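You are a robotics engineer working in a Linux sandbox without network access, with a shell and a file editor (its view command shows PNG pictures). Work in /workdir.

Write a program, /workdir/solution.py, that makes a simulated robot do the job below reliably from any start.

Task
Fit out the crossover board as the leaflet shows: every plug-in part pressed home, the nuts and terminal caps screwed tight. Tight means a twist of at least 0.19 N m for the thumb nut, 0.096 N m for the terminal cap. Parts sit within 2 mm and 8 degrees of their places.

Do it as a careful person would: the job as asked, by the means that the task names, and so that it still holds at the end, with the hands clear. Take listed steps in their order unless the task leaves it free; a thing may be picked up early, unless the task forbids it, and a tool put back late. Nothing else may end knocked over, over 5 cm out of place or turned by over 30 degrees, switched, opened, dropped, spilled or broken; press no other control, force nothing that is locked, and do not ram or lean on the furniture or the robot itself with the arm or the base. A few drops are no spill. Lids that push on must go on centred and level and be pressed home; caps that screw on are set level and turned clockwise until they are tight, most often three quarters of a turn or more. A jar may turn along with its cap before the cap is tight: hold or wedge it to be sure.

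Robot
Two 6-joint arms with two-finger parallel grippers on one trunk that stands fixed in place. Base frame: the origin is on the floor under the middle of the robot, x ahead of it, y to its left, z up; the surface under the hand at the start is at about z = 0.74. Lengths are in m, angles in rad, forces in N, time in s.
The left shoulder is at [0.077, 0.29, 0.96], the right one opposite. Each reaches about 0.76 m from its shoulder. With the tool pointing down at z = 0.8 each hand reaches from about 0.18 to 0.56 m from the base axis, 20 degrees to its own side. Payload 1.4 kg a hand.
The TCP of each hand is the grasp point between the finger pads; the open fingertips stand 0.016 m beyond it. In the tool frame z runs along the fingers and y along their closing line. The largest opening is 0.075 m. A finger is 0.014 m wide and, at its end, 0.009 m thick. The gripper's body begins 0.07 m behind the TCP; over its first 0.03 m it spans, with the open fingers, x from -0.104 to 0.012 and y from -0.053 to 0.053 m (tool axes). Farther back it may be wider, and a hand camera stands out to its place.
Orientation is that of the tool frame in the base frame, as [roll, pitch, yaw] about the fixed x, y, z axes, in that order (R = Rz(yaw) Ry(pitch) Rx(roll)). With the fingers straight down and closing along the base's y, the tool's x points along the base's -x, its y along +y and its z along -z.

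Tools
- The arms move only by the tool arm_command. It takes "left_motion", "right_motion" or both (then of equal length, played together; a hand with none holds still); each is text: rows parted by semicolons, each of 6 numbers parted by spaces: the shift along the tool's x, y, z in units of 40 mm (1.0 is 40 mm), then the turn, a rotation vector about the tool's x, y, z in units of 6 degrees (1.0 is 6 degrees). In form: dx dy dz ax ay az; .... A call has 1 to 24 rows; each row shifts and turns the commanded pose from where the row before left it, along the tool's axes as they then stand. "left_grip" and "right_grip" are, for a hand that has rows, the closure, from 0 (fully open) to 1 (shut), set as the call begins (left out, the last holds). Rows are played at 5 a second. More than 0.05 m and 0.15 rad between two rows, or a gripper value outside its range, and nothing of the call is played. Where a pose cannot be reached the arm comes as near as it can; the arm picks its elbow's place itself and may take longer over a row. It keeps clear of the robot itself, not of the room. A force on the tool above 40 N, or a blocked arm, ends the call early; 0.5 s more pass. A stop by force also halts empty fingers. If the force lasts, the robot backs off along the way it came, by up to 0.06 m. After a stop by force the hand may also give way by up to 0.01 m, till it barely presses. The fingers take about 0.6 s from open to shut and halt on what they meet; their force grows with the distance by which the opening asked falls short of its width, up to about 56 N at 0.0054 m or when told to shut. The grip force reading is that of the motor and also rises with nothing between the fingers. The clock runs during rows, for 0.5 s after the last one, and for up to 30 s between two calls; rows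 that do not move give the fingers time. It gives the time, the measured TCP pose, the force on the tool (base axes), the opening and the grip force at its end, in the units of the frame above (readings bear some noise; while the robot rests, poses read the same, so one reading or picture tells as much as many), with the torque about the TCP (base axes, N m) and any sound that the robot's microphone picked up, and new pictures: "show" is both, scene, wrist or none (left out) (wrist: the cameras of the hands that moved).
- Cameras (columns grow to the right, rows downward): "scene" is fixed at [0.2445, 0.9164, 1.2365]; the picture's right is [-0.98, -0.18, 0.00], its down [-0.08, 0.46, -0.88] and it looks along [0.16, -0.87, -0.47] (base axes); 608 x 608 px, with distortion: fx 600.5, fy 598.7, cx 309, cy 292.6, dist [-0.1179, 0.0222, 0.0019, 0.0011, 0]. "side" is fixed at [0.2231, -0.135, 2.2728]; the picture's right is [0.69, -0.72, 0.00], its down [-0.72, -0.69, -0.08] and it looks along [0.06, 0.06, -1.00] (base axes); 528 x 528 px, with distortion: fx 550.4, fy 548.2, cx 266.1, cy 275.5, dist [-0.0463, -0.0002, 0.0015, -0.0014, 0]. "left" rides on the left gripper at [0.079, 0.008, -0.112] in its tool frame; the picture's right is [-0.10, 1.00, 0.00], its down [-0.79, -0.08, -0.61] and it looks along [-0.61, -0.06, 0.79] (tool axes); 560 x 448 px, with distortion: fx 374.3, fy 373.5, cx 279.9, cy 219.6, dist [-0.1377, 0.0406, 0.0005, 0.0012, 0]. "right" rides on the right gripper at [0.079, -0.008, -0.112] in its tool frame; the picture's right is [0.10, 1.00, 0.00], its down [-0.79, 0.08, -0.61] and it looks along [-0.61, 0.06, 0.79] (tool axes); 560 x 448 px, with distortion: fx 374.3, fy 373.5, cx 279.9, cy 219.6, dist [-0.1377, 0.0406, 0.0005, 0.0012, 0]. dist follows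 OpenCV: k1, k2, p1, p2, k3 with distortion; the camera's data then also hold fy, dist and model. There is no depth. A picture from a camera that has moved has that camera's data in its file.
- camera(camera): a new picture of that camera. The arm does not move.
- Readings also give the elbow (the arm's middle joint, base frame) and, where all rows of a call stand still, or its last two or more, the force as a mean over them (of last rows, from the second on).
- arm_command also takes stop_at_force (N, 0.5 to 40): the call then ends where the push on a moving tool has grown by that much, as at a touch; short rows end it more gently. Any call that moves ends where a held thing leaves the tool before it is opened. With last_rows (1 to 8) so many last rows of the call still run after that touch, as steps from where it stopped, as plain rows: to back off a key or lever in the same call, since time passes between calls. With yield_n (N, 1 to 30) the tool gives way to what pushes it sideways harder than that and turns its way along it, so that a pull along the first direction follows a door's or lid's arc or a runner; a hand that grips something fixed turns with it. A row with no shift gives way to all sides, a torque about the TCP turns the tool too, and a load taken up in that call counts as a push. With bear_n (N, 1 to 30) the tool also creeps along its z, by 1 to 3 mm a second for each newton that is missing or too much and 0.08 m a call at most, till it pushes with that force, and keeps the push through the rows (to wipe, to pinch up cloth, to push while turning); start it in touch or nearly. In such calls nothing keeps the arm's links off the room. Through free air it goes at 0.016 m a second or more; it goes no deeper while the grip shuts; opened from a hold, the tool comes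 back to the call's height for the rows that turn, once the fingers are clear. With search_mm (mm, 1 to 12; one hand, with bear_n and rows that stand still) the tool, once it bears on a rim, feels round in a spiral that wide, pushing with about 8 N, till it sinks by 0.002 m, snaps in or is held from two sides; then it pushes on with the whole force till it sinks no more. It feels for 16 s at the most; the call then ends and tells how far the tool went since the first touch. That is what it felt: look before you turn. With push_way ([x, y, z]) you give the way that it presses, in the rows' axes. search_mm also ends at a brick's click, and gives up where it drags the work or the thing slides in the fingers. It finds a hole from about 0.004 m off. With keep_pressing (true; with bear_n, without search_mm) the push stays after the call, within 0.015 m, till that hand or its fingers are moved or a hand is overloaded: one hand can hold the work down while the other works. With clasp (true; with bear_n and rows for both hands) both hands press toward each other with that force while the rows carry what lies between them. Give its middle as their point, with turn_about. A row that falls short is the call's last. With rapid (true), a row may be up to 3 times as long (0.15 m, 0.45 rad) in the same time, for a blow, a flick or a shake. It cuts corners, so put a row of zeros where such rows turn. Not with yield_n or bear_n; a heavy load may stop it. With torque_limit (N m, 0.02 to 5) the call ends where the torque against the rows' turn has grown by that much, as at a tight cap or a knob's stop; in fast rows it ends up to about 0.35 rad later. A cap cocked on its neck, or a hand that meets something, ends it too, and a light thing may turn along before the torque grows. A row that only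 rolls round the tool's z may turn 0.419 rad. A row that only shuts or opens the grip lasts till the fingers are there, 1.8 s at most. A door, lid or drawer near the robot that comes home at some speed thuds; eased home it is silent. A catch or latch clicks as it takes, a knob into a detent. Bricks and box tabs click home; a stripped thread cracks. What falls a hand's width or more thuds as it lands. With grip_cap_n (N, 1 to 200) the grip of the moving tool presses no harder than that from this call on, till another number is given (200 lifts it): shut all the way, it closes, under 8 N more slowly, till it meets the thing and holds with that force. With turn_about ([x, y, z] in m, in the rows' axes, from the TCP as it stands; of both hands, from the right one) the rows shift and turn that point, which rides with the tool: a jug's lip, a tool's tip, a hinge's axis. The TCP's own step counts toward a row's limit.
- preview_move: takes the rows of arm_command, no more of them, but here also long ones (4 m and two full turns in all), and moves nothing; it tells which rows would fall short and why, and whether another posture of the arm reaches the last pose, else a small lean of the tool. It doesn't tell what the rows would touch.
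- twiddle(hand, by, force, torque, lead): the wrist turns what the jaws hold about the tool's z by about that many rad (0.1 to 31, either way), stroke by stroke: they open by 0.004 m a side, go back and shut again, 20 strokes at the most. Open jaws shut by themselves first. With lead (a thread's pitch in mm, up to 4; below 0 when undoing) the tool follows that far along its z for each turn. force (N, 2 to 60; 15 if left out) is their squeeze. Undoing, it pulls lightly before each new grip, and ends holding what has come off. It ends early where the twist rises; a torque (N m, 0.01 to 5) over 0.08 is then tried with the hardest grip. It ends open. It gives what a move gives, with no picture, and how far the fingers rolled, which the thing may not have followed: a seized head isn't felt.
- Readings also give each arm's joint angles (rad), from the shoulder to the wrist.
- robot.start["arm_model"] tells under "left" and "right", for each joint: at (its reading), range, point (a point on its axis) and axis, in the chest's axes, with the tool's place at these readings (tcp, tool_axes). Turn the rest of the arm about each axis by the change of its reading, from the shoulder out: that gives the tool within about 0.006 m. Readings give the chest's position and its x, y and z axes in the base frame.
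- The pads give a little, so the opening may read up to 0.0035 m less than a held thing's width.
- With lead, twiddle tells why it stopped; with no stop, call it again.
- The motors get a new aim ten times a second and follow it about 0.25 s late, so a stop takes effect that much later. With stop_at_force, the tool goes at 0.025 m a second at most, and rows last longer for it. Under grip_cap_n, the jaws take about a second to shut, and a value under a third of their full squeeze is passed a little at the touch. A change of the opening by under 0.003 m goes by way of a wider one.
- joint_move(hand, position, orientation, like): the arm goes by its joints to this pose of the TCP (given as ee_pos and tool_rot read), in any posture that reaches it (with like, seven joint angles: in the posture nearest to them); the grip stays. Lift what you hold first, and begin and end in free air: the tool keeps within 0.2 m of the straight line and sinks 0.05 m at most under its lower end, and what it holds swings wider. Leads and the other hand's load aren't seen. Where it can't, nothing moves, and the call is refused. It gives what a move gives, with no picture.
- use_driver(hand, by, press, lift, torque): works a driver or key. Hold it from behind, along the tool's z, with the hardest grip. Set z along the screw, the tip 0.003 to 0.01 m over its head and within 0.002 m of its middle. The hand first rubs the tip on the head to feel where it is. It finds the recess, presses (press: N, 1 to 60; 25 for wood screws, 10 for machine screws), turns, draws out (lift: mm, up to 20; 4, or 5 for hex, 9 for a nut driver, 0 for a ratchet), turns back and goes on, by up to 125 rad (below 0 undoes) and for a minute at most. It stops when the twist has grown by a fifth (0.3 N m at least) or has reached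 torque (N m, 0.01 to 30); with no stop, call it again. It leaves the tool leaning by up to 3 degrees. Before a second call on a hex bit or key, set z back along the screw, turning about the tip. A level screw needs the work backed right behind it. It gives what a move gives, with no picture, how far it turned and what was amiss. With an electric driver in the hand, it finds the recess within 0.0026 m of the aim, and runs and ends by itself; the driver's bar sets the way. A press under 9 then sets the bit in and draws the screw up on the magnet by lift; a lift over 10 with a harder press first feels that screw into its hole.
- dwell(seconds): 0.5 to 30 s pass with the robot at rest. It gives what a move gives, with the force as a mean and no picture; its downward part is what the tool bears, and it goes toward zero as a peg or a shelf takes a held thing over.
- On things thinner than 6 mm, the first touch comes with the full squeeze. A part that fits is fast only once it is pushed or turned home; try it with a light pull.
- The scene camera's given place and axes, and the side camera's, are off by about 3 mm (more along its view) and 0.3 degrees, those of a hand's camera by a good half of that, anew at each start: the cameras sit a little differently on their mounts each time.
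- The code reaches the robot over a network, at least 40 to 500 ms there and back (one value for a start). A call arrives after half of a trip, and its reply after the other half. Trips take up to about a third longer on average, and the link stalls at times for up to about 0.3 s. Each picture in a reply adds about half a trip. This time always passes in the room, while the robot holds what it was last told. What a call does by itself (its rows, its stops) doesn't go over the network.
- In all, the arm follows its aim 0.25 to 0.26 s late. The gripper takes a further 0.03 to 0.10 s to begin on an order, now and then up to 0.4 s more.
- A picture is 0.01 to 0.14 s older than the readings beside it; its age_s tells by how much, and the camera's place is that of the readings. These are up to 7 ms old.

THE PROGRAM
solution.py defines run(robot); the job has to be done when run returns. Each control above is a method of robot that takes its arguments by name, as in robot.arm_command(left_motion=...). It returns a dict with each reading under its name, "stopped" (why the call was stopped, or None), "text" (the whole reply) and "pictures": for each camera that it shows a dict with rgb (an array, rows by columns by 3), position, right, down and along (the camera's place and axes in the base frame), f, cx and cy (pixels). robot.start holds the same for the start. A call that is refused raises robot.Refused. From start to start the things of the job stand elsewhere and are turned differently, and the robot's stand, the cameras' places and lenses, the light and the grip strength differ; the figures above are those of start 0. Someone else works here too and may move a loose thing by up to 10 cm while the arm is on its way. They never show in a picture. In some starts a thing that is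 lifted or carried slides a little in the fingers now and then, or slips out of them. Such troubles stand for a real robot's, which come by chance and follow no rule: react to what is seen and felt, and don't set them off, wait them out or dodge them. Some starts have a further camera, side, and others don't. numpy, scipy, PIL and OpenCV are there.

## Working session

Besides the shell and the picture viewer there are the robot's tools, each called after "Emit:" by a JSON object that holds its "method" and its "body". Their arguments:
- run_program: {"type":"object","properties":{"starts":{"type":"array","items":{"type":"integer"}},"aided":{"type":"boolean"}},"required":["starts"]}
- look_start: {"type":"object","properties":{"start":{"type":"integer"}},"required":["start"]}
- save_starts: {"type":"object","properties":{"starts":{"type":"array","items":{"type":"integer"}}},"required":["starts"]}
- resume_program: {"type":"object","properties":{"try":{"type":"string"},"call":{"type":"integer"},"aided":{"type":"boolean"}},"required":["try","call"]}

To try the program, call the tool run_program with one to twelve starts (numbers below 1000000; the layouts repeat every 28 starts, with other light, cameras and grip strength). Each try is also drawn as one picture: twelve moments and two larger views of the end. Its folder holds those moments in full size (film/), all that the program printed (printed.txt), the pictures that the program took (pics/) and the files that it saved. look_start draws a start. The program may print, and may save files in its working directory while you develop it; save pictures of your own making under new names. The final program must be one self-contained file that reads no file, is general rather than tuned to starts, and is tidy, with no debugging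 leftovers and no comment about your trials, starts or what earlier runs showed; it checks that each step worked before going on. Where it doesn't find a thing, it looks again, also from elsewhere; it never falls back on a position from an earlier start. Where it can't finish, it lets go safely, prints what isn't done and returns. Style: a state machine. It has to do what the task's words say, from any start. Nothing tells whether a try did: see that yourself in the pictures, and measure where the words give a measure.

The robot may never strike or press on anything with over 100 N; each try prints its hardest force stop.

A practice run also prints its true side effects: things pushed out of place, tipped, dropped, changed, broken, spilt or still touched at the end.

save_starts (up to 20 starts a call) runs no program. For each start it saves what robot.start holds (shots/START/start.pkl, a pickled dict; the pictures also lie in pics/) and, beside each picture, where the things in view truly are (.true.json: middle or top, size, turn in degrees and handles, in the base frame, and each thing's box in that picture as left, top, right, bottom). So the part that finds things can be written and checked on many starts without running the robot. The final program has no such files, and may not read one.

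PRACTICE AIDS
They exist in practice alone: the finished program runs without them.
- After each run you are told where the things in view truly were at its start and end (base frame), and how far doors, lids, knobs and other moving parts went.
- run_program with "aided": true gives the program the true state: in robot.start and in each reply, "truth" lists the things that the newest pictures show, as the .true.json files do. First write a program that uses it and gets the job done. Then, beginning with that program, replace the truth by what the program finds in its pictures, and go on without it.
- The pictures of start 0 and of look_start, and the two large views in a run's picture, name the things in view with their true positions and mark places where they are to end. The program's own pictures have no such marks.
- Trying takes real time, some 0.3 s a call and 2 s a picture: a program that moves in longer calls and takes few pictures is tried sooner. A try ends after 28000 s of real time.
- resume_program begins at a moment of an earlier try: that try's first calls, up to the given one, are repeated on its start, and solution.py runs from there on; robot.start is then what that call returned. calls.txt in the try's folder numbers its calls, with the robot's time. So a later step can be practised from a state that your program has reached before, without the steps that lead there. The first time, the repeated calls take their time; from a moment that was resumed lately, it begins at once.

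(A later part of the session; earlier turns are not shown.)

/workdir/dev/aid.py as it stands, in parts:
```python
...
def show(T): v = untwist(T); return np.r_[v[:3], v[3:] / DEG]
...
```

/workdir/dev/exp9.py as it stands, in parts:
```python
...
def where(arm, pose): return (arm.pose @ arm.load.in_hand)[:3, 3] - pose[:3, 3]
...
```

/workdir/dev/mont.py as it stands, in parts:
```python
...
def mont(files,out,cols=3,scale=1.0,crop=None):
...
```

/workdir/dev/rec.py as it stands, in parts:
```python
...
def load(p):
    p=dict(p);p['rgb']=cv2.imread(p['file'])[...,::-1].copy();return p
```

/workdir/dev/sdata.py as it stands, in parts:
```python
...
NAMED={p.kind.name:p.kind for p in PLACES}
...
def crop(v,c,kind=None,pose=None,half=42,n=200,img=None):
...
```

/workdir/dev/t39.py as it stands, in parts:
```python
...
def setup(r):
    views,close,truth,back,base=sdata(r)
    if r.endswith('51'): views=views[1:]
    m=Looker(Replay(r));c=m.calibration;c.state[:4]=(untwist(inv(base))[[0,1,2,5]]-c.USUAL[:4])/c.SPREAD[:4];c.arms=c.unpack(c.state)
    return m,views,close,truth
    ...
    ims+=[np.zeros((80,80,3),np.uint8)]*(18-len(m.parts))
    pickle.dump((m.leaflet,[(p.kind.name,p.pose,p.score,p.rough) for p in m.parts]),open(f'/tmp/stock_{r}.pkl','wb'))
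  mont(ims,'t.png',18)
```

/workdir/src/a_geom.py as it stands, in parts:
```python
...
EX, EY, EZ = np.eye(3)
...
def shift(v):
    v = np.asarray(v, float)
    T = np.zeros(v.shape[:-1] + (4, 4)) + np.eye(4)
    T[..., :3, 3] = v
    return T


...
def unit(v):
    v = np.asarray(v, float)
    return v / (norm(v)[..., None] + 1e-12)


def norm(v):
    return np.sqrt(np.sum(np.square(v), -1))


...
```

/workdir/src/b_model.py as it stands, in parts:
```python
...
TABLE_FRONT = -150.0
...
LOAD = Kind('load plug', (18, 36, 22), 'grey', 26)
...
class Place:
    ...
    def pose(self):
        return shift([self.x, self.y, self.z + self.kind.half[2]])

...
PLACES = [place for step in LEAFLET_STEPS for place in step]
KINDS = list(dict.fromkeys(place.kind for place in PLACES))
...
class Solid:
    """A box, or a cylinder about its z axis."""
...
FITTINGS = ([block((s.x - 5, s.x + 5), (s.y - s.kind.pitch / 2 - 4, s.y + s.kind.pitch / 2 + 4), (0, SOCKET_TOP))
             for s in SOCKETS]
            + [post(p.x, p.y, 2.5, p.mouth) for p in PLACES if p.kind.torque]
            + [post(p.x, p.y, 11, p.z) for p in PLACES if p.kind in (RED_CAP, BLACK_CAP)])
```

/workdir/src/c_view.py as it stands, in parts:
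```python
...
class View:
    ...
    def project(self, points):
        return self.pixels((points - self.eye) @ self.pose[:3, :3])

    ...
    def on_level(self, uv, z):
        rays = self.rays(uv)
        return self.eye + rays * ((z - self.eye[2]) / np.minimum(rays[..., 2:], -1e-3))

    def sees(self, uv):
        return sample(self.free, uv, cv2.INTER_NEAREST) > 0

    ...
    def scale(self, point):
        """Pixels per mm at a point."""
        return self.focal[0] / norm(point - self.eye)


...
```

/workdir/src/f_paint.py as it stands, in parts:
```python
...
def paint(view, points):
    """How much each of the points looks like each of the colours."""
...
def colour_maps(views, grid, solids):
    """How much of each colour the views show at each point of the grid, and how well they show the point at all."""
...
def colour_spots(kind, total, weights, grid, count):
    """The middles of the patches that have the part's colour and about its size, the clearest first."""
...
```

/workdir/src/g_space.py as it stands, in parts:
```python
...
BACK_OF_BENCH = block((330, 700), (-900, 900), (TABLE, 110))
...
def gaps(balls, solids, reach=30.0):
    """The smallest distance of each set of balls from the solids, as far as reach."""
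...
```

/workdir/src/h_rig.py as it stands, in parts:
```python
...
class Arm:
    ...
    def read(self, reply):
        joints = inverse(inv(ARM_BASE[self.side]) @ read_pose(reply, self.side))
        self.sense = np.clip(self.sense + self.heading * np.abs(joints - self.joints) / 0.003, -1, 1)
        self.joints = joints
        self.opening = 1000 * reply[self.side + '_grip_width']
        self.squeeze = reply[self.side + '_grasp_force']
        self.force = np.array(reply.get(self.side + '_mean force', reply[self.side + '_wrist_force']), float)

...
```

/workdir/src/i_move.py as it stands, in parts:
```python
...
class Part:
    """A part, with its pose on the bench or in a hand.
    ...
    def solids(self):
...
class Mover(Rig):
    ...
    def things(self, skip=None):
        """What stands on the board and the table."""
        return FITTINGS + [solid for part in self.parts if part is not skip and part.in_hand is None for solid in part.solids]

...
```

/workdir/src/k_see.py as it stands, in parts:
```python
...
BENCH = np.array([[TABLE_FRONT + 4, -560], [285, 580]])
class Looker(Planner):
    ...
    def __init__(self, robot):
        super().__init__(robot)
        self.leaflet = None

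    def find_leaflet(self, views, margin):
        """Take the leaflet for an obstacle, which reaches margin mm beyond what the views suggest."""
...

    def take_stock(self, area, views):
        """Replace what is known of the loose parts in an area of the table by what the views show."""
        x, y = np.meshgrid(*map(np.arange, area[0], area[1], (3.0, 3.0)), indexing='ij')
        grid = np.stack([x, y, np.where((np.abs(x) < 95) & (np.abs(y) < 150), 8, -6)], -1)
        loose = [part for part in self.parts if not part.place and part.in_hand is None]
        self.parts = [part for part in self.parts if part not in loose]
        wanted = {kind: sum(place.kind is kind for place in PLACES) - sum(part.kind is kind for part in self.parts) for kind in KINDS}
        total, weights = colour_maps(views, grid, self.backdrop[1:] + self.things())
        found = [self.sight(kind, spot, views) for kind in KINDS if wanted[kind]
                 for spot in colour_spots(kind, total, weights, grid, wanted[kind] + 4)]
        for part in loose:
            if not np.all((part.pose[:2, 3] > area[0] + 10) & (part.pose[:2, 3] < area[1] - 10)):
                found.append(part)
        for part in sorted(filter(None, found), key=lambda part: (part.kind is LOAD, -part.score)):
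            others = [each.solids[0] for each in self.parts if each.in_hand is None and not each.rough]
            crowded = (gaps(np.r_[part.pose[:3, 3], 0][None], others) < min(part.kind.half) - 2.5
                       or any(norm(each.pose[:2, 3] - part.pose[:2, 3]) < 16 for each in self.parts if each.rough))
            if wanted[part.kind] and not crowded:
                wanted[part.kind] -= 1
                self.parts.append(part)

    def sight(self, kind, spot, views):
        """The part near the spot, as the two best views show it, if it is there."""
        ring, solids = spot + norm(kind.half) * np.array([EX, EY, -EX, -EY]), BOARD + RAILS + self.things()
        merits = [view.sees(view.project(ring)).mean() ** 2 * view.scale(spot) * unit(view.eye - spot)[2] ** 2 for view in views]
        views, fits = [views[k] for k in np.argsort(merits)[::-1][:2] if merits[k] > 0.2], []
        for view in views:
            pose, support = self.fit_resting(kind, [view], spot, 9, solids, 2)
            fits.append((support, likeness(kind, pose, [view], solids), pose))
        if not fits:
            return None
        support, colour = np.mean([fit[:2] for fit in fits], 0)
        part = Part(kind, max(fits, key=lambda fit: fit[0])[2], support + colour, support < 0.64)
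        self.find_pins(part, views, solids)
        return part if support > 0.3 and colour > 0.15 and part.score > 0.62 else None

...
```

```bash
cd /workdir; cat dev/exp7.py dev/exp9.py dev/exp10.py dev/harness.py dev/aid.py dev/build.py dev/rec.py dev/mont.py
```

```text
def hover(robot, m, arm, part, place, off=(0, 0, 0)):
    pose = m.best_turn(arm, place); lift = place.mouth - place.z + PIN_LENGTH * bool(part.kind.pitch)
    m.go_alone(arm, arm.solve(shift([0, 0, lift + 25]) @ pose @ inv(part.in_hand)))
    reply = m.slide(arm, shift([0, 0, lift + 7]) @ pose @ inv(part.in_hand), hold=1, show='wrist'); v = m.look(arm, reply); h0 = part.in_hand
    log('inhand', m.refit_in_hand(arm, [v]), show(inv(h0) @ part.in_hand), 'trim', show(arm.trim))
    tell(robot, m, 'hover', arm, pose)
    return pose, lift
def peck(robot, m, arm, pose, lift, off, F=2.5, **o):
    G = inv(arm.load.in_hand); point = arm.load.in_hand[:3, 3]
    q = arm.solve(shift([[off[0], off[1], lift + z] for z in (6, 6, 6, 4, 2, 0.5, -1, -2)]) @ pose @ G)
    aims = np.vstack([q, q[-1] + arm.strain(q[-1], point, [0, 0, -F / 2]), q[-1] + arm.strain(q[-1], point, [0, 0, -F])])
    return m.play({arm: aims}, hold=2, **o)
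def run(robot):
    robot = Recorder(robot); m = Worker(robot); t0 = time.process_time(); trace(robot, m)
    try:
        m.find_board(); L, R = m.arms
        m.parts = [Part(k, shift(c), True) for k, c, t in truths(m, robot.start)]
        for place in (SOCKETS[7], SOCKETS[8], SOCKETS[3]):
            kind = place.kind
            part = min([p for p in m.parts if p.kind is kind], key=lambda p: norm(p.pose[:3, 3] - [-100, 250, 0])); arm = L
            log(kind.name, 'inspect', m.inspect(arm, part, 21)[0], show(part.pose))
            picks, margin = m.pick_grasps(arm, part); fit = {R: m.fitting_grasps(R, place)}
            ok = np.flatnonzero((picks.poses[:, 2, 3] < -3) & (picks.poses[:, 2, 0] > 0.5))[:12]
            res = [(m.next_grasp(L, kind, picks.poses[k], fit, False), k) for k in ok]
            (taken, c), k = min(res, key=lambda r: r[0][1] + picks.cost[r[1]]); log('plan', len(ok), c, picks.poses[k][:3].T, taken[:3].T)
            log('pick', m.pick(arm, part, picks.poses[k], margin[k]), show(picks.poses[k] @ part.in_hand)); tell(robot, m, 'lifted', arm)
            log('hand', *m.hand_over(L, taken), show(taken @ part.in_hand)); arm = R; tell(robot, m, 'taken', arm)
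            pose, lift = hover(robot, m, arm, part, place)
            for off in ((3, 0), (0, 2.5), (-2, 0), (0, -1.5), (1, 0), (0, 0), (0, 0)):
                r = peck(robot, m, arm, pose, lift, off); tell(robot, m, f'peck {off}', arm, pose)
            point = part.in_hand[:3, 3]
            for F in (5, 8, 12, 16, 22, 0, -4, 0):
                q = arm.joints; goal = q + arm.strain(q, point, [0, 0, -F])
                r = m.play({arm: np.linspace(arm.aim, goal, 4)[1:]}, hold=2, show='wrist' if F in (5, 22) else 'none'); tell(robot, m, f'press {F}', arm, pose); log('    ', extra(r).split('|')[1:] or '', true_near(m, r, kind, pose[:3, 3]) if r.get('pictures') else '')
            m.grip(arm, arm.opening + 10, hold=1); tell(robot, m, 'opened', arm, pose); arm.load = None; part.in_hand = None; part.pose = pose; part.place = place
            r = m.slide(arm, arm.pose @ shift([0, 0, -35]), show='wrist', hold=1); log(true_near(m, r, kind, pose[:3, 3]))
    except Exception:
        log(traceback.format_exc())
def hover(robot, m, arm, part, place, pose=None):
    pose = m.best_turn(arm, place) if pose is None else pose; lift = place.mouth - place.z + PIN_LENGTH * bool(part.kind.pitch)
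    m.go_alone(arm, arm.solve(shift([0, 0, lift + 25]) @ pose @ inv(part.in_hand)))
    reply = m.slide(arm, shift([0, 0, lift + 7]) @ pose @ inv(part.in_hand), hold=1, show='wrist'); v = m.look(arm, reply); h0 = part.in_hand
    log('inhand', m.refit_in_hand(arm, [v], (1, .4, .7)), show(inv(h0) @ part.in_hand), 'trim', show(arm.trim))
    return pose, lift
def peck(robot, m, arm, pose, lift, off, F=2.0, **o):
    G = inv(arm.load.in_hand); point = arm.load.in_hand[:3, 3]
    q = arm.solve(shift([[off[0], off[1], lift + z] for z in (6, 6, 6, 4, 2, 0, -2, -4, -5)]) @ pose @ G)
    aims = np.vstack([q, q[-1] + arm.strain(q[-1], point, [0, 0, -F / 2]), q[-1] + arm.strain(q[-1], point, [0, 0, -F])])
    return m.play({arm: aims}, hold=2, **o)
def where(arm, pose): return (arm.pose @ arm.load.in_hand)[:3, 3] - pose[:3, 3]
def run(robot):
    robot = Recorder(robot); m = Worker(robot); t0 = time.process_time()
    try:
        m.find_board(); L, R = m.arms; arm = R
        m.parts = [Part(k, shift(c), True) for k, c, t in truths(m, robot.start)]
        m.parts.append(Part(BLACK_CAP, shift(m.scene_view(robot.start['pictures']['side']).on_level([276, 165], -7)), True))
        for kind, place in ((SMALL_COIL, PLACES[2]), (NUT, PLACES[5]), (BLACK_CAP, PLACES[7])):
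            part = min([p for p in m.parts if p.kind is kind], key=lambda p: norm(p.pose[:3, 3] - [0, -250, 0]))
            log(kind.name, 'inspect', m.inspect(arm, part, 24)[0], part.pose[:3, 3])
            part.pose = shift(part.pose[:3, 3])
            picks, margin = m.pick_grasps(arm, part)
            log('pick', m.pick(arm, part, picks.poses[0], margin[0]), show(picks.poses[0] @ part.in_hand))
            G = inv(part.in_hand); angles = np.arange(-360, 360.1, 5) * DEG; pose = None
            if kind.torque:
                q = arm.solve(place.pose @ turn(2, angles) @ G); ok = arm.can_take(q, 0.1) & (q[:, 2] > 0.6) & (np.abs(np.gradient(q[:, 5])) < 0.5)
                runs = np.split(np.arange(len(ok)), np.flatnonzero(np.diff(ok.astype(int))) + 1); best = max((r for r in runs if ok[r[0]]), key=len)
                span = min(angles[best[-1]] - angles[best[0]], 200 * DEG); pose = place.pose @ turn(2, angles[best[-1]]); log('span', span / DEG, len(best) * 5)
            pose, lift = hover(robot, m, arm, part, place, pose); G = inv(part.in_hand); point = part.in_hand[:3, 3]
            bias = np.zeros(2)
            for off in ((5, 0), (0, 4), (-3, 0), (0, -2), (0, 0)) if kind is BLACK_CAP else ((0, 0), (0, 0)):
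                r = peck(robot, m, arm, pose, lift, bias + off); p = where(arm, pose); tell(robot, m, f'peck {off}', arm, pose)
                if p[2] > lift - 2.5: bias += 0.6 * (off - p[:2])
            if kind.torque:
                width = arm.opening; z = z0 = where(arm, pose)[2]
                def swing(a, b, z, push, wait, speed, **o):
                    rows = pace({arm: arm.solve(shift([0, 0, z]) @ pose @ turn(2, np.linspace(a, b, 20)) @ G)}, speed)[arm]
                    aims = arm.aims(rows) + arm.strain(rows, point, [0, 0, -push])
                    return m.play({arm: np.vstack([arm.aim] * wait + [aims])}, hold=1, rapid=speed > 1, **o)
                for k in range(25):
                    r = swing(0, -span, z, 2.0 * (k == 0), 4 * (k > 0), 1 if k == 0 else 1.8, torque_limit=0.1, show='wrist' if kind is NUT and k % 4 == 0 else 'none', grips={arm: 0}, grip_cap_n=10); tell(robot, m, f'stroke {k}', arm, pose); log('    ', true_near(m, r, NUT, pose[:3, 3])) if r['pictures'] else 0
                    if r['stopped']: break
                    if k == 0:
                        m.press(arm, point, [0, 0, 4]); tell(robot, m, 'pull', arm, pose); m.press(arm, point, [0, 0, 0])
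                    if arm.opening < width - 5: return
                    z = max(z - 0.8 * span / 2 / np.pi, 0)
                    swing(-span, 0, z, 0, 2, 1.8, grips={arm: width + 14}); tell(robot, m, 'back', arm, pose)
                if r['stopped']:
                    log(extra(r)); arm.aim = arm.joints.copy(); m.grip(arm, 0, grip_cap_n=200, hold=3); tell(robot, m, 'hard', arm, pose)
                    for T in (0.1, 0.15, 0.2, 0.25, 0.3, 0.4, 0.5, 0.6, 0.8, 1.0, 1.3):
                        r = m.press(arm, point, [0, 0, 0], [0, 0, -T], show='wrist' if kind is NUT else 'none'); tell(robot, m, f'twist {T}', arm, pose); log('    ', true_near(m, r, NUT, pose[:3, 3]) if kind is NUT else '', extra(r).split('|')[1:])
                    m.press(arm, point, [0, 0, 0]); tell(robot, m, 'eased', arm, pose)
            else:
                q = arm.solve(shift([[0, 0, z] for z in np.linspace(where(arm, pose)[2], -1, 8)]) @ pose @ G)
                r = m.play({arm: np.vstack([q, q[-1] + arm.strain(q[-1], point, [0, 0, -2])])}, hold=2); tell(robot, m, 'down', arm, pose)
            m.play({arm: arm.joints[None]}, {arm: min(arm.opening + 14, 75)}, hold=1); arm.load = None; part.in_hand = None; part.pose = pose; part.place = place
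            r = m.slide(arm, shift([0, 0, 45]) @ arm.pose, show='wrist', hold=1); log(true_near(m, r, kind, pose[:3, 3]))
    except Exception:
        log(traceback.format_exc())
def run(robot):
    robot = Recorder(robot); m = Worker(robot); t0 = time.process_time(); out = []
    look = m.view
    def view(arm, p):
        v = look(arm, p); out.append((robot.count if p is not robot.start['pictures'][arm.side] else 0, arm.side, v, [None])); return v
    m.view = view
    try:
        views = m.find_board(); log('board', robot.count, time.process_time() - t0, robot.last['clock'])
        views = m.survey((-140, -530), (260, 570), views); log('survey', len(views), robot.count, time.process_time() - t0, robot.last['clock'])
        T = truths(m, robot.start); rng = np.random.default_rng(int(T[0][2]['yaw']) % 97)
        odd = [t for t in T if t[0].pitch and (abs(t[2]['tilt'] - 90) > 2 or t[2]['foot_top_z'][0] > 0.742)]
        rest = [t for t in T if t not in odd and t[0] in (CEMENT, LOAD, CAN, LINK, FUSE)] if False else [t for t in T if not any(t is o for o in odd) and t[0] in (CEMENT, LOAD, CAN, LINK, FUSE)]
        for k, c, t in odd + [rest[i] for i in rng.permutation(len(rest))[:2]]:
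            arm = m.nearer_arm(c); vs = []
            for _ in range(3):
                for j in m.viewpoints(arm, c, apart_from=vs):
                    vs.append(m.look_from(arm, j)); out[-1][3][0] = t
    except Exception:
        log(traceback.format_exc())
    data = [(n, side, v.pose, np.packbits(v.free), [(h.pose, h.opening) for h in v.hands], t[0]) for n, side, v, t in out if n]
    pickle.dump((data, m.calibration.arms['base'], [(s.pose, s.half) for s in m.backdrop]), open('views.pkl', 'wb'))
    log('end', robot.count, time.process_time() - t0)
import pickle
import time
import traceback
import sys
import numpy as np
np.set_printoptions(precision=2, suppress=True, linewidth=200)
LOGF = [None]


def log(*a):
    if LOGF[0] is None:
        LOGF[0] = open('log.txt', 'w')
    print(*a, file=LOGF[0], flush=True)


class Recorder:
    """Passes calls on to the robot and records them (pictures lie in pics/)."""

    def __init__(self, robot):
        self._robot = robot
        self.start = robot.start
        self.Refused = robot.Refused
        self.count = 0
        self.last = robot.start
        self._file = open('calls.pkl', 'wb')
        self._save('start', {}, robot.start)

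    def _save(self, name, args, reply):
        if isinstance(reply, dict):
            reply = dict(reply)
            reply['pictures'] = {k: {a: b for a, b in p.items() if a != 'rgb'} for k, p in reply.get('pictures', {}).items()}
        pickle.dump((name, args, reply), self._file)
        self._file.flush()

    def __getattr__(self, name):
        def call(**args):
            try:
                reply = getattr(self._robot, name)(**args)
            except self._robot.Refused as e:
                self._save(name, args, 'REFUSED ' + str(e))
                log('REFUSED', name, e)
                raise
            self.count += 1
            self.last = reply
            self._save(name, args, reply)
            return reply
        return call
from harness import *
NAMED = {p.kind.name: p.kind for p in PLACES}
def truths(m, reply):
    T = reply['truth']; T = T['things'] if isinstance(T, dict) else T
    return [(NAMED[t['name']], apply(m.calibration.arms['base'], 1000 * np.array(t['centre'])), t) for t in T if t['name'] in NAMED]
def true_near(m, reply, kind, p):
    c = [t for t in truths(m, reply) if t[0] is kind]
    if not c: return None
    t = min(c, key=lambda t: norm(t[1] - p))[2]
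    return t['centre'], t['yaw'], t['tilt'], t['foot_top_z']
def show(T): v = untwist(T); return np.r_[v[:3], v[3:] / DEG]
def tell(robot, m, tag, arm, ref=None, focus=None):
    r = robot.last
    held = arm.load.in_hand if arm.load else np.eye(4)
    if focus is not None: held = focus
    log(f'  #{robot.count} t{r["clock"]:.0f} {tag}', show(inv(ref) @ arm.pose @ held) if ref is not None else (arm.pose @ held)[:3, 3], 'F', arm.force.round(1), 'T', np.array(r.get(arm.side + '_wrist_torque', 0)), 'lag', ((arm.aim - arm.joints) * 1e3).round(), 'op', round(arm.opening, 1), arm.squeeze, r.get('stopped') or '')
def extra(r): return ' | '.join(l for l in r['text'].splitlines() if not l.startswith(('left_', 'right_', 'clock', 'chest', 'truth')))[:400]
def trace(robot, m):
    settle = m.settle
    def settle2(arm, pose, *a, **k):
        n = robot.count; e0 = show(inv(pose) @ arm.pose); e = settle(arm, pose, *a, **k); log(f'  #{robot.count} settle', robot.count - n, e0, '->', e); return e
    m.settle = settle2
import sys,re,glob,os
os.chdir('/workdir')
files=sorted(glob.glob('src/[a-z]_*.py'))
args=sys.argv[1:]
upto=[a for a in args if len(a)==1]
if upto: files=[f for f in files if f[4]<=upto[0]]
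extra=[a for a in args if len(a)>1]
parts=[];imports=[]
head=open('src/head.txt').read() if os.path.exists('src/head.txt') else ''
for f in files+extra:
    body=[]
    for line in open(f).read().splitlines():
        if re.match(r'from ([a-z]_\w+|harness) import \*',line): continue
        if re.match(r'(import|from) ',line):
            if line not in imports: imports.append(line)
            continue
        body.append(line)
    parts.append('\n'.join(body).strip('\n'))
std=[l for l in imports if not re.search('numpy|cv2|scipy',l)];ext=[l for l in imports if l not in std]
key=lambda l:(l.startswith('from'),l)
open('solution.py','w').write(head+'\n'.join(sorted(std,key=key))+'\n\n'+'\n'.join(sorted(ext,key=key))+'\n\n'+'\n\n\n'.join(parts)+'\n')
compile(open('solution.py').read(),'solution.py','exec')
print(len(open('solution.py').read().splitlines()),'lines')
import pickle,glob,cv2,os,numpy as np
def rundir(r):
    g=glob.glob(f'/workdir/runs/{r}');return g[0]
def calls(r,pictures=True):
    d=rundir(r);out=[];f=open(d+'/calls.pkl','rb')
    while True:
        try: out.append(pickle.load(f))
        except EOFError: break
    if pictures:
        files={}
        for p in sorted(glob.glob(d+'/pics/*.png'),key=lambda p:int(os.path.basename(p).split('_')[0])): files.setdefault(p[:-4].rsplit('_',1)[1],[]).append(p)
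        for n,a,rep in out:
            if isinstance(rep,dict):
                for k,p in rep['pictures'].items(): p['file']=files[k].pop(0)
    return out
def load(p):
    p=dict(p);p['rgb']=cv2.imread(p['file'])[...,::-1].copy();return p
import sys,cv2,numpy as np
def mont(files,out,cols=3,scale=1.0,crop=None):
    ims=[]
    for f in files:
        im=cv2.imread(f) if isinstance(f,str) else f
        if crop: im=im[crop[1]:crop[3],crop[0]:crop[2]]
        if scale!=1: im=cv2.resize(im,None,fx=scale,fy=scale,interpolation=cv2.INTER_CUBIC if scale>1 else cv2.INTER_AREA)
        im=im.copy()
        if isinstance(f,str): cv2.putText(im,f.split('/')[-1][:-4],(3,14),0,0.5,(0,255,255),1)
        ims.append(im)
    h=max(i.shape[0] for i in ims);w=max(i.shape[1] for i in ims)
    rows=(len(ims)+cols-1)//cols
    o=np.zeros((rows*h,min(cols,len(ims))*w,3),np.uint8)
    for k,i in enumerate(ims): o[k//cols*h:k//cols*h+i.shape[0],k%cols*w:k%cols*w+i.shape[1]]=i
    cv2.imwrite(out,o)
if __name__=='__main__':
    import argparse
    a=argparse.ArgumentParser();a.add_argument('f',nargs='+');a.add_argument('-c',type=int,default=3);a.add_argument('-s',type=float,default=1);a.add_argument('-o',default='/workdir/dev/t.png');a.add_argument('--crop',type=int,nargs=4)
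    a=a.parse_args();mont(a.f,a.o,a.c,a.s,a.crop)
```

```bash
cd /workdir; cat dev/t37.py; ls /tmp/stock_* ; ls shots | head -50; cat shots/0/pics/*scene.true.json 2>/dev/null | head -c 3000 || ls shots/0
```

```text
from sdata import *
runs=sorted(os.path.basename(p) for p in glob.glob('/workdir/runs/01[56]_*'))
ALL=list(dict.fromkeys(p.kind for p in PLACES));out={}
for r in runs:
    views,close,truth,back,base=sdata(r);t=time.time()
    if r.endswith('51'): views=views[1:]
    sheet=search_leaflet(views[::2],(80,-280),(310,280));back=Solid(sheet@shift([57,0,140]),[62,216,165]);t=time.time()
    grid=np.stack(np.meshgrid(np.arange(-146,290,3.),np.arange(-560,580,3.),[-5.],indexing='ij'),-1)[:,:,0]
    M,W=colour_maps(views,grid,[back])
    M*=(gaps(np.concatenate([grid,0*grid[...,:1]],-1)[...,None,:],[back],20)>12)[...,None]
    M*=(gaps(np.concatenate([grid+[0,0,9],0*grid[...,:1]],-1)[...,None,:],FITTINGS,20)>4)[...,None]
    res=[]
    for kind in ALL:
        for spot in colour_spots(M[...,COLOURS.index(kind.colour)],grid,kind.half[1:].mean() if kind.pitch else kind.half[0],0.3):
            ring=spot+norm(kind.half)*np.array([EX,EY,-EX,-EY])
            q=[v.sees(v.project(ring)).mean()**2*v.scale(spot)*unit(v.eye-spot)[2]**2 for v in views];vs=[views[k] for k in np.argsort(q)[::-1][:2] if q[k]>0.2]
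            fits=[]
            for v in vs:
                poses=np.concatenate([resting_poses(kind,*spot[:2],l) for l in (TABLE,0) if l<0 or gaps(np.array([[*spot[:2],0,5]]),BOARD+RAILS)<0]);moves=square_grid(9,1.5)
                g=best_few(poses,moves,outline_scores(kind,[v],poses,moves,BOARD+RAILS),2)
                p,s,_=max([fit_part(kind,[v],p,spread_along(inv(p),[5,5,2],[1,1,8]),BOARD+RAILS,(4,2)) for p in g],key=lambda f:f[1])
                fits.append((s,likeness(kind,p,[v],BOARD+RAILS),p))
            if fits:
                d=[norm((c-spot)[:2]) for k,c,_ in truth];k=int(np.argmin(d))
                res.append((kind.name,spot,np.mean([f[0] for f in fits]),np.mean([f[1] for f in fits]),truth[k][0].name if d[k]<24 else '-',fits))
    print(r,len(res),round(time.time()-t,1));out[r]=res
pickle.dump(out,open('/tmp/t37.pkl','wb'))
/tmp/stock_015_start0.pkl
/tmp/stock_015_start13.pkl
/tmp/stock_016_start1.pkl
/tmp/stock_016_start10.pkl
/tmp/stock_016_start17.pkl
/tmp/stock_016_start20.pkl
/tmp/stock_016_start24.pkl
/tmp/stock_016_start27.pkl
/tmp/stock_016_start4.pkl
/tmp/stock_016_start51.pkl
0
1
10
11
12
13
14
15
16
17
18
19
2
20
21
22
23
24
25
26
27
28
29
3
30
31
32
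33
34
35
36
37
38
39
4
5
6
7
8
9
{"time_s": 0.0, "things": [{"name": "large coil", "centre": [0.317, -0.516, 0.753], "size": [0.056, 0.056, 0.026], "yaw": -157.0, "tilt": 0, "foot_top_z": [0.74, 0.766], "box": [376, 189, 399, 207]}, {"name": "medium coil", "centre": [0.599, -0.279, 0.751], "size": [0.044, 0.044, 0.022], "yaw": -36.0, "tilt": 0, "foot_top_z": [0.74, 0.762], "box": [241, 217, 262, 233]}, {"name": "small coil", "centre": [0.274, 0.015, 0.749], "size": [0.034, 0.034, 0.018], "yaw": 57.0, "tilt": 0, "foot_top_z": [0.74, 0.758], "box": [381, 292, 402, 310]}, {"name": "film capacitor", "centre": [0.568, 0.109, 0.748], "size": [0.031, 0.016, 0.033], "yaw": -114.0, "tilt": 90, "foot_top_z": [0.74, 0.756], "box": [193, 302, 219, 322]}, {"name": "box capacitor", "centre": [0.404, 0.336, 0.746], "size": [0.026, 0.013, 0.028], "yaw": 35.0, "tilt": 90, "foot_top_z": [0.74, 0.753], "box": [258, 400, 283, 421]}, {"name": "film capacitor", "centre": [0.309, 0.472, 0.748], "size": [0.031, 0.016, 0.033], "yaw": -93.0, "tilt": 90, "foot_top_z": [0.74, 0.756], "box": [311, 486, 347, 521]}, {"name": "can capacitor", "centre": [0.298, 0.167, 0.751], "size": [0.022, 0.022, 0.04], "yaw": 23.0, "tilt": 90, "foot_top_z": [0.74, 0.762], "box": [357, 334, 378, 357]}, {"name": "cement resistor", "centre": [0.555, 0.01, 0.746], "size": [0.026, 0.012, 0.034], "yaw": 111.0, "tilt": 90, "foot_top_z": [0.74, 0.752], "box": [223, 281, 242, 294]}, {"name": "power resistor", "centre": [0.485, 0.428, 0.746], "size": [0.02, 0.012, 0.038], "yaw": 67.0, "tilt": 90, "foot_top_z": [0.74, 0.752], "box": [168, 440, 201, 465]}, {"name": "cement resistor", "centre": [0.286, 0.251, 0.746], "size": [0.026, 0.012, 0.034], "yaw": -66.0, "tilt": 90, "foot_top_z": [0.74, 0.752], "box": [357, 373, 386, 393]},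 {"name": "tweeter fuse", "centre": [0.496, 0.342, 0.745], "size": [0.029, 0.01, 0.028], "yaw": -126.0, "tilt": 90, "foot_top_z": [0.74, 0.75], "box": [188, 399, 217, 420]}, {"name": "link plug", "centre": [0.573, 0.217, 0.746], "size": [0.016, 0.012, 0.03], "yaw": 45.0, "tilt": 90, "foot_top_z": [0.74, 0.752], "box": [171, 340, 187, 356]}, {"name": "load plug", "centre": [0.354, 0.142, 0.764], "size": [0.036, 0.018, 0.03], "yaw": -105.0, "tilt": 0, "foot_top_z": [0.749, 0.779], "box": [323, 312, 344, 337]}, {"name": "thumb nut", "centre": [0.522, -0.435, 0.746], "size": [0.026, 0.026, 0.013], "yaw": 71.0, "tilt": 0, "foot_top_z": [0.74, 0.753], "box": [295, 201, 305, 209]}, {"name": "thumb nut", "centre": [0.33, -0.271, 0.746], "size": [0.026, 0.026, 0.013], "yaw": -98.0, "tilt": 0, "foot_top_z": [0.74, 0.753], "box": [367, 231, 379, 241]}, {"name": "thumb nut", "centre": [0.457, -0.222, 0.746], "size": [0.026, 0.026, 0.013], "yaw": 87.0, "tilt": 0, "foot_top_z": [0.74, 0.753], "box": [305, 236, 317, 245]}]}
```

View /workdir/start0/pics/000_scene.png

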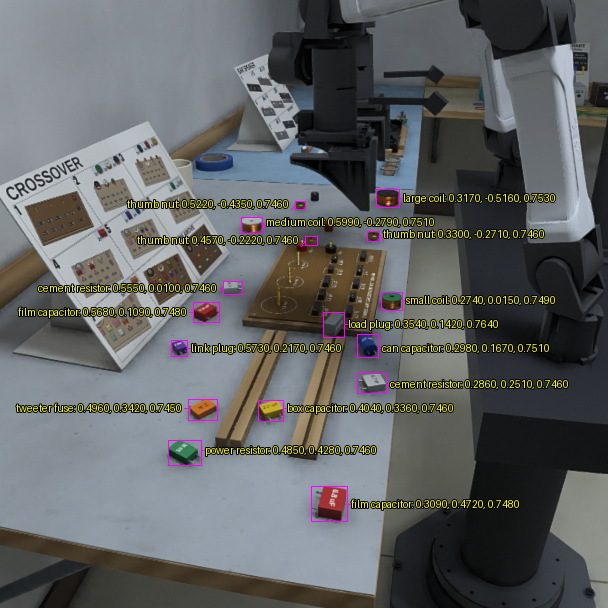

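```bash
cd /workdir; python - <<'E'
import re
s=open('src/k_see.py').read()
a=s.index("    def take_stock");b=s.index("    def sight(")
s=s[:a]+'''    def take_stock(self, area, views):
        """Replace what is known of the loose parts in an area of the table by what the views show."""
        x, y = np.meshgrid(*map(np.arange, area[0], area[1], (3.0, 3.0)), indexing='ij')
        grid = np.stack([x, y, np.where((np.abs(x) < 95) & (np.abs(y) < 150), 8, -6)], -1)
        dots = np.concatenate([grid, 0 * grid[..., :1]], -1)[..., None, :]
        loose = [part for part in self.parts if not part.place and part.in_hand is None]
        outside = [part for part in loose if not np.all((part.pose[:2, 3] > area[0] + 10) & (part.pose[:2, 3] < area[1] - 10))]
        self.parts = [part for part in self.parts if part not in loose]
        total, weights = colour_maps(views, grid, self.backdrop[1:] + self.things())
        total *= ((gaps(dots, self.backdrop[1:]) > 12) & (x > TABLE_FRONT + 8))[..., None]
        for colours in (HUES, ('black', 'white'), ('grey',)):
            total *= gaps(dots, self.things())[..., None] > 4
            wanted = {kind: sum(place.kind is kind for place in PLACES) - sum(part.kind is kind for part in self.parts)
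                      for kind in KINDS if kind.colour in colours}
            found = [self.sight(kind, spot, views) for kind in wanted if wanted[kind]
                     for spot in colour_spots(kind, total, weights, grid, wanted[kind] + (3 if colours is HUES else 7))]
            found += [part for part in outside if part.kind in wanted]
            for part in sorted(filter(None, found), key=lambda part: -part.score):
                if wanted[part.kind] and not self.is_taken(part):
                    wanted[part.kind] -= 1
                    self.parts.append(part)

    def is_taken(self, part):
        """Whether something else is known to be where the part seems to lie."""
        middle, lying = part.pose[:3, 3], [each for each in self.parts if each.in_hand is None]
        return (gaps(np.r_[middle, 0][None], [each.solids[0] for each in lying if not each.rough]) < min(part.kind.half) - 2.5
                or any(norm(each.pose[:2, 3] - middle[:2]) < 16 for each in lying if each.rough)
                or any(kind is part.kind and norm(spot - middle) < 12 for kind, spot in self.mistaken))

'''+s[b:]
s=s.replace("        self.leaflet = None\n","        self.leaflet = None\n        self.mistaken = []\n")
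open('src/k_see.py','w').write(s)
E
cd dev; time python t39.py
```

```text
015_start0 [233.2  91.2] [230.4  96.4] [227.6 105.6] 1.9 12.8 18 [('medium', np.float64(1.39))]
015_start13 [217.2 -72.8] [214.4 -59.6] [203.6 -46.4] 1.9 12.8 18 [('box ca', np.float64(1.24)), ('medium', np.float64(1.52)), ('cement', np.float64(1.36)), ('load p', np.float64(1.06))]
016_start1 [ 233.2 -112.8] [ 222.4 -123.6] [ 219.6 -122.4] 2.0 15.5 17 [('cement', np.float64(1.43))]
016_start10 [241.2 -64.8] [242.4 -63.6] [231.6 -18.4] 2.4 14.4 18 [('box ca', np.float64(1.5)), ('tweete', np.float64(1.47)), ('medium', np.float64(1.19)), ('cement', np.float64(1.05)), ('load p', np.float64(1.0))]
016_start17 [241.2  11.2] [230.4 -11.6] [227.6 -22.4] 1.9 15.4 18 [('load p', np.float64(0.8))]
  not confirmed load plug
016_start20 [273.2  31.2] [270.4  28.4] [243.6 -10.4] 2.0 16.7 18 [('black ', np.float64(1.06)), ('load p', np.float64(1.08))]
016_start24 [257.2 -32.8] [242.4 -15.6] [231.6   1.6] 1.8 15.4 18 [('medium', np.float64(1.36))]
016_start27 [197.2 -68.8] [198.4 -63.6] [223.6 -62.4] 1.7 15.3 18 [('large ', np.float64(0.84))]
016_start4 [281.2  -4.8] [270.4  -7.6] [239.6 -42.4] 1.7 12.9 18 [('large ', np.float64(0.93)), ('load p', np.float64(0.91))]
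016_start51 [133.2  31.2] [145.2  64.4] [137.2   1.6] 1.6 16.8 17 []
real	3m57.752s
user	3m56.118s
sys	0m4.490s
```

View /workdir/dev/t.png

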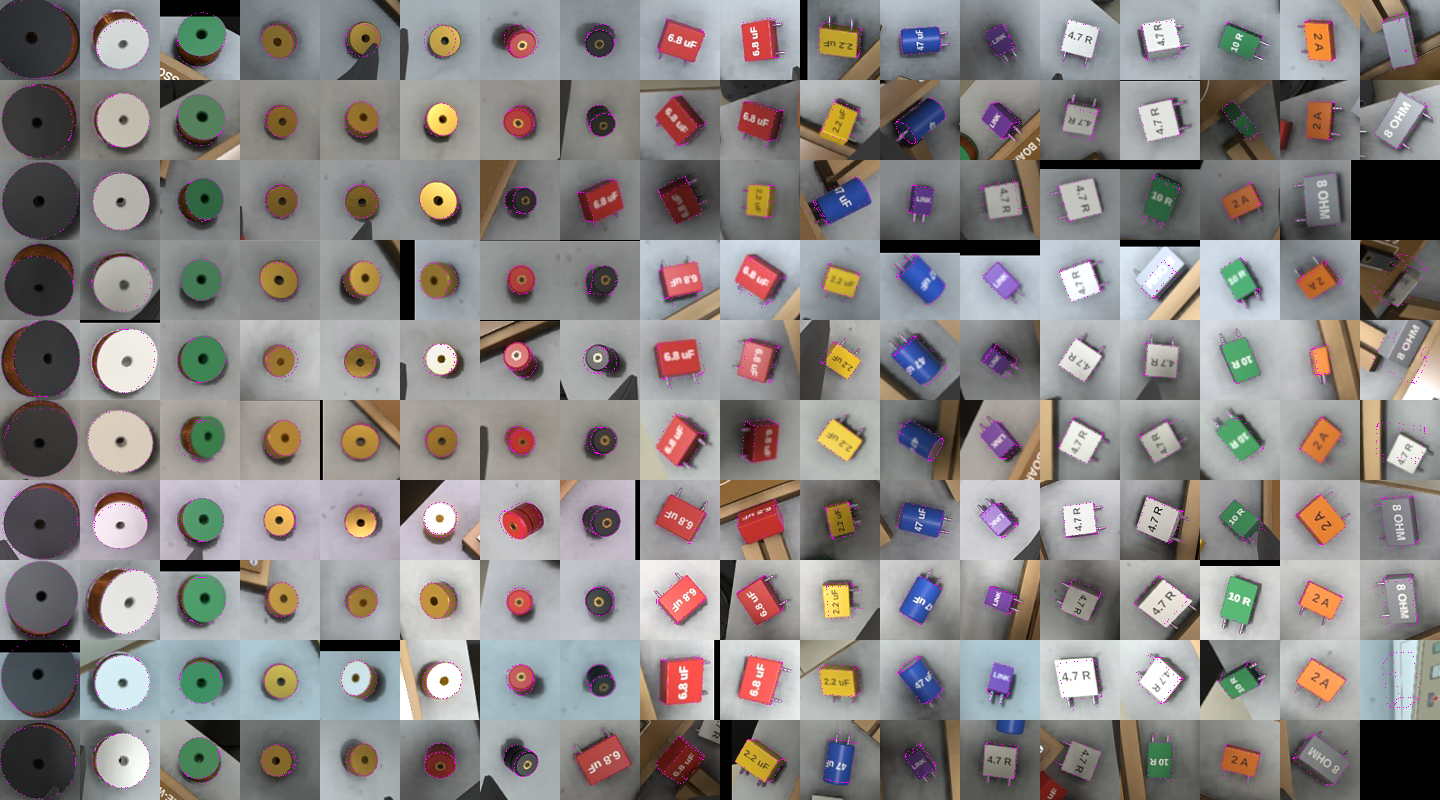

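```bash
cd /workdir/dev; cat > t40.py <<'E'
from t39 import *
import k_see
ims=[]
for r in runs:
    m,views,close,truth=setup(r)
    m.leaflet=pickle.load(open(f'/tmp/stock_{r}.pkl','rb'))[0];m.backdrop=[BACK_OF_BENCH, Solid(m.leaflet @ shift([57, 0, 140]), [62, 216, 165])]
    P=pickle.load(open(f'/tmp/stock_{r}.pkl','rb'))[1]
    for k,c,t in truth:
        d=min([norm((p[1][:3,3]-c)[:2]) for p in P if p[0]==k.name]+[999])
        if d>24 or k is LOAD:
            ring=c+22*np.array([EX,EY,-EX,-EY]);q=[v.sees(v.project(ring)).mean()**2*v.scale(c)*unit(v.eye-c)[2]**2 for v in views]
            print(r,k.name,c,round(d),np.sort(q)[::-1][:3])
            for i in np.argsort(q)[::-1][:2]:
                v=views[i];ims.append(crop(v,c,half=60,n=140))
                uv=np.stack(np.meshgrid(np.arange(560.),np.arange(448.)),-1);g=paint(v,v.on_level(uv,-6))[...,COLOURS.index(k.colour)]
                ims.append(crop(v,c,half=60,n=140,img=np.dstack([g*255]*3).astype(np.uint8)))
mont(ims,'t.png',8)
E
python t40.py
```

```text
015_start0 load plug [-35.8  172.86   6.04] 10 [1.74 1.34 1.23]
015_start13 load plug [-124.55  368.09   -7.15] 5 [1.64 1.21 0.65]
016_start1 load plug [ 89.41 444.28  -7.04] 2 [0.84 0.84 0.73]
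016_start10 box capacitor [161.54 331.68 -11.28] 34 [1.29 0.99 0.12]
016_start10 can capacitor [168.18 432.51  -6.28] 29 [1.06 0.7  0.08]
016_start10 cement resistor [178.71 225.   -11.28] 29 [1.32 1.17 1.09]
016_start10 power resistor [-23.96 515.48 -11.28] 34 [1.15 1.11 0.84]
016_start10 cement resistor [ 25.   152.49  -2.28] 162 [1.18 1.1  0.65]
016_start10 link plug [ 17.92 455.94 -11.28] 34 [1.39 1.25 1.23]
016_start10 load plug [-64.05 374.84  -8.28] 221 [1.54 1.22 0.9 ]
016_start17 load plug [-41.26 173.53  -3.67] 8 [1.34 1.04 0.67]
016_start20 load plug [111.07 170.83  -1.04] 207 [0.77 0.64 0.42]
016_start24 load plug [-126.87  429.35   -6.91] 5 [1.34 0.81 0.73]
016_start27 medium coil [  23.22 -345.63   -9.53] 26 [1.09 1.07 0.98]
016_start27 can capacitor [172.82 210.47  -9.53] 25 [1.27 1.01 0.65]
016_start27 power resistor [154.8  267.14 -14.53] 26 [1.35 0.9  0.57]
016_start27 load plug [-97.87 395.08 -11.53] 18 [1.09 0.94 0.57]
016_start27 thumb nut [  95.6  -336.16  -14.53] 29 [1.25 0.72 0.69]
016_start27 thumb nut [ 143.68 -106.7   -14.53] 25 [0.75 0.59 0.48]
016_start27 thumb nut [ 101.93 -184.29  -14.53] 25 [1.2  0.64 0.41]
016_start4 load plug [-115.5   -88.02   -7.82] 420 [1.36 1.24 0.78]
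016_start51 load plug [-104.2   250.65   -4.94] 12 [1.25 1.22 0.95]
016_start51 thumb nut [-123.58 -345.79   -7.94] 92 [1.3  1.21 0.66]
```

View /workdir/dev/t.png

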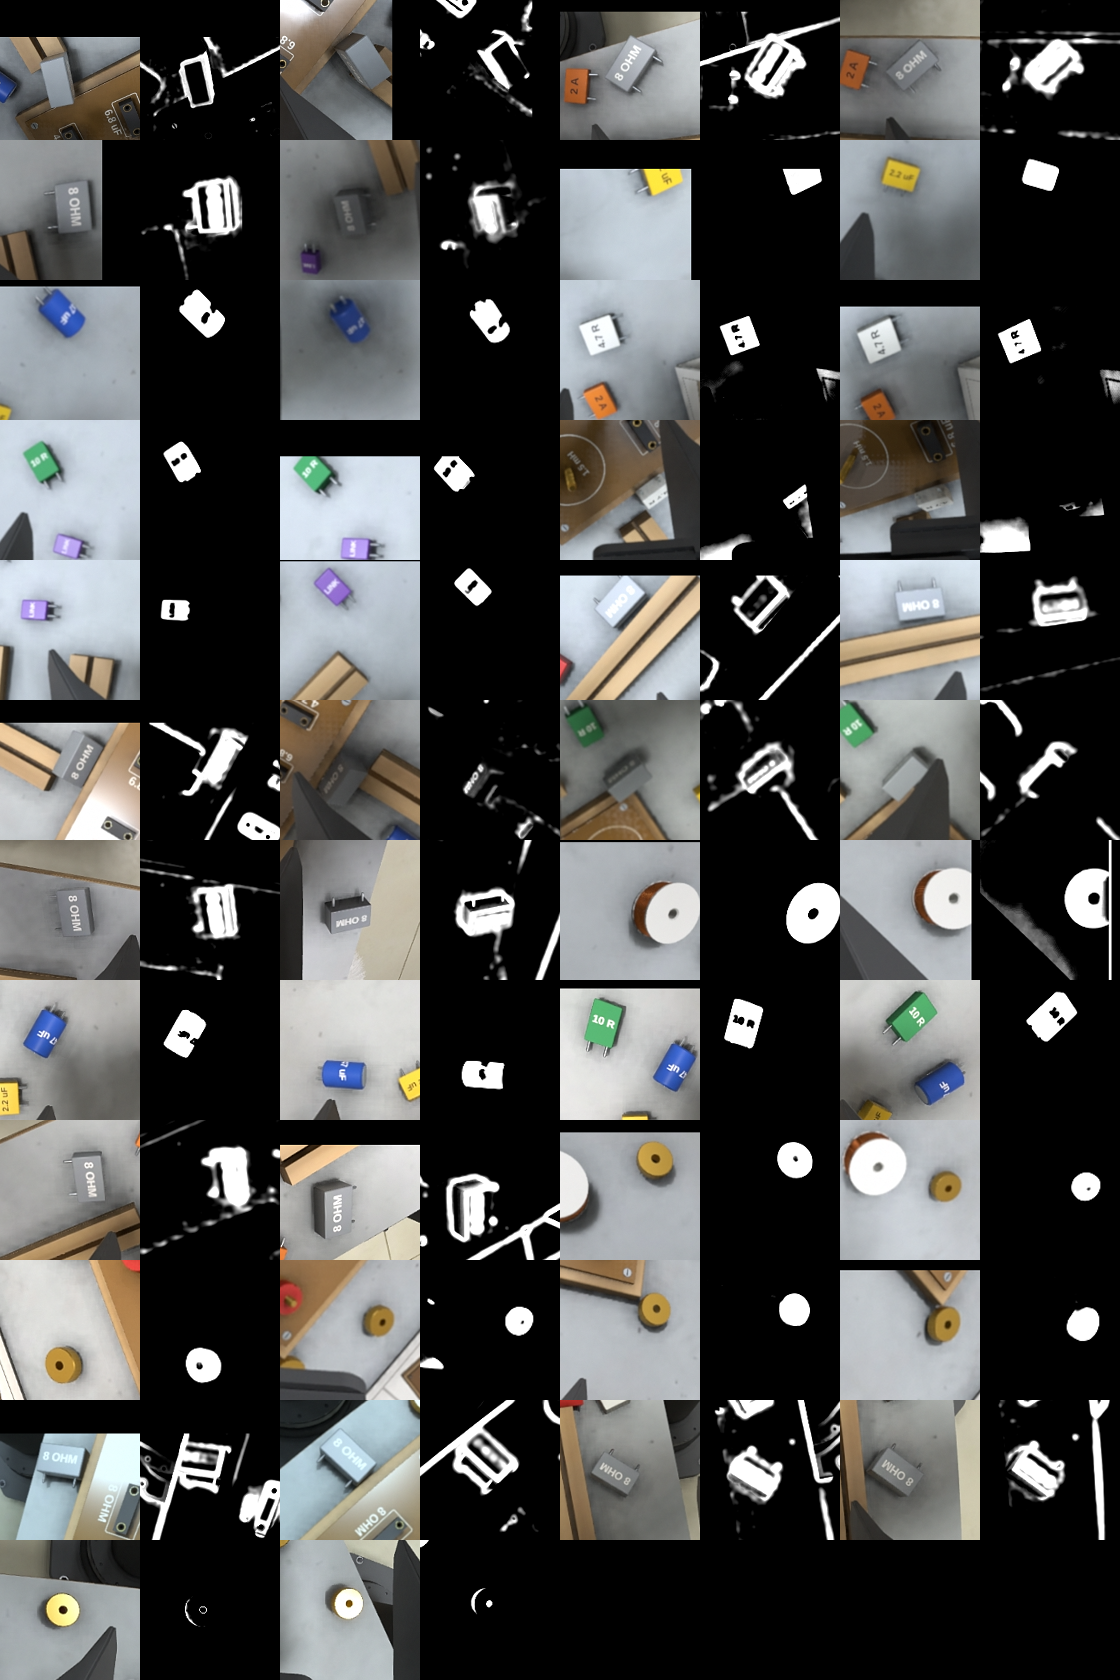

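```bash
cd /workdir/dev; cat > t41.py <<'E'
from t39 import *
import k_see
ims=[]
for r in runs:
    m,views,close,truth=setup(r)
    m.leaflet,P=pickle.load(open(f'/tmp/stock_{r}.pkl','rb'));m.backdrop=[BACK_OF_BENCH, Solid(m.leaflet @ shift([57, 0, 140]), [62, 216, 165])]
    m.parts=[Part(NAMED[p[0]],*p[1:]) for p in P if p[0]!='load plug']
    area=BENCH
    x, y = np.meshgrid(*map(np.arange, area[0], area[1], (3.0, 3.0)), indexing='ij')
    grid = np.stack([x, y, np.where((np.abs(x) < 95) & (np.abs(y) < 150), 8, -6)], -1)
    dots = np.concatenate([grid, 0 * grid[..., :1]], -1)[..., None, :]
    total, weights = colour_maps(views, grid, m.backdrop[1:] + FITTINGS)
    total *= ((gaps(dots, m.backdrop[1:]) > 12) & (x > TABLE_FRONT + 8))[..., None]
    total *= gaps(dots, m.things())[..., None] > 4
    c=[t[1] for t in truth if t[0] is LOAD][0];print(r,c)
    for spot in colour_spots(LOAD,total,weights,grid,10):
        p=m.sight(LOAD,spot,views);print('   ',spot,p and (round(p.score,2),p.rough))
    ims.append(np.dstack([total[...,COLOURS.index('grey')]/(weights+.15)*255]*3).clip(0,255).astype(np.uint8))
mont(ims,'t.png',2,2)
E
python t41.py 016_start4 016_start20 016_start17 016_start10
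```

```text
016_start4 [-115.5   -88.02   -7.82]
    [-119.  -80.   -6.] (np.float64(0.91), np.True_)
    [250. 142.  -6.] (np.float64(0.83), np.True_)
    [244. 109.  -6.] (np.float64(0.91), np.True_)
    [-137. -101.   -6.] (np.float64(0.73), np.True_)
    [241.  82.  -6.] (np.float64(0.75), np.True_)
    [ -86. -353.   -6.] None
    [-119. -254.   -6.] (np.float64(0.66), np.True_)
    [235.  46.  -6.] (np.float64(0.63), np.True_)
    [  19. -254.   -6.] None
    [-146.  -74.   -6.] (np.float64(0.77), np.True_)
016_start20 [111.07 170.83  -1.04]
    [121. 172.  -6.] (np.float64(0.75), np.True_)
    [ 94. 178.  -6.] (np.float64(0.91), np.False_)
    [ 136. -410.   -6.] (np.float64(0.65), np.True_)
    [-26. 340.  -6.] (np.float64(1.08), np.True_)
    [  94. -167.   -6.] None
    [ -89. -293.   -6.] None
    [ 148. -386.   -6.] None
    [-26. 250.  -6.] None
016_start17 [-41.26 173.53  -3.67]
    [-20. 175.  -6.] (np.float64(0.68), np.True_)
    [  22. -377.   -6.] (np.float64(0.88), np.True_)
    [ -95. -242.   -6.] (np.float64(0.65), np.True_)
    [ 214. -431.   -6.] (np.float64(0.94), np.True_)
    [-47. 172.  -6.] (np.float64(0.8), np.True_)
    [  -5. -167.   -6.] (np.float64(0.67), np.True_)
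    [ 244. -392.   -6.] None
    [ -83. -167.   -6.] None
    [ -38. -194.   -6.] None
016_start10 [-64.05 374.84  -8.28]
    [ 13. 175.  -6.] (np.float64(1.0), np.True_)
    [ -53. -290.   -6.] None
    [ -26. -215.   -6.] None
    [   7. -341.   -6.] None
    [ -89. -170.   -6.] None
    [  40. -533.   -6.] None
    [  37. -305.   -6.] None
    [ -62. -170.   -6.] None
    [ -35. -170.   -6.] None
```

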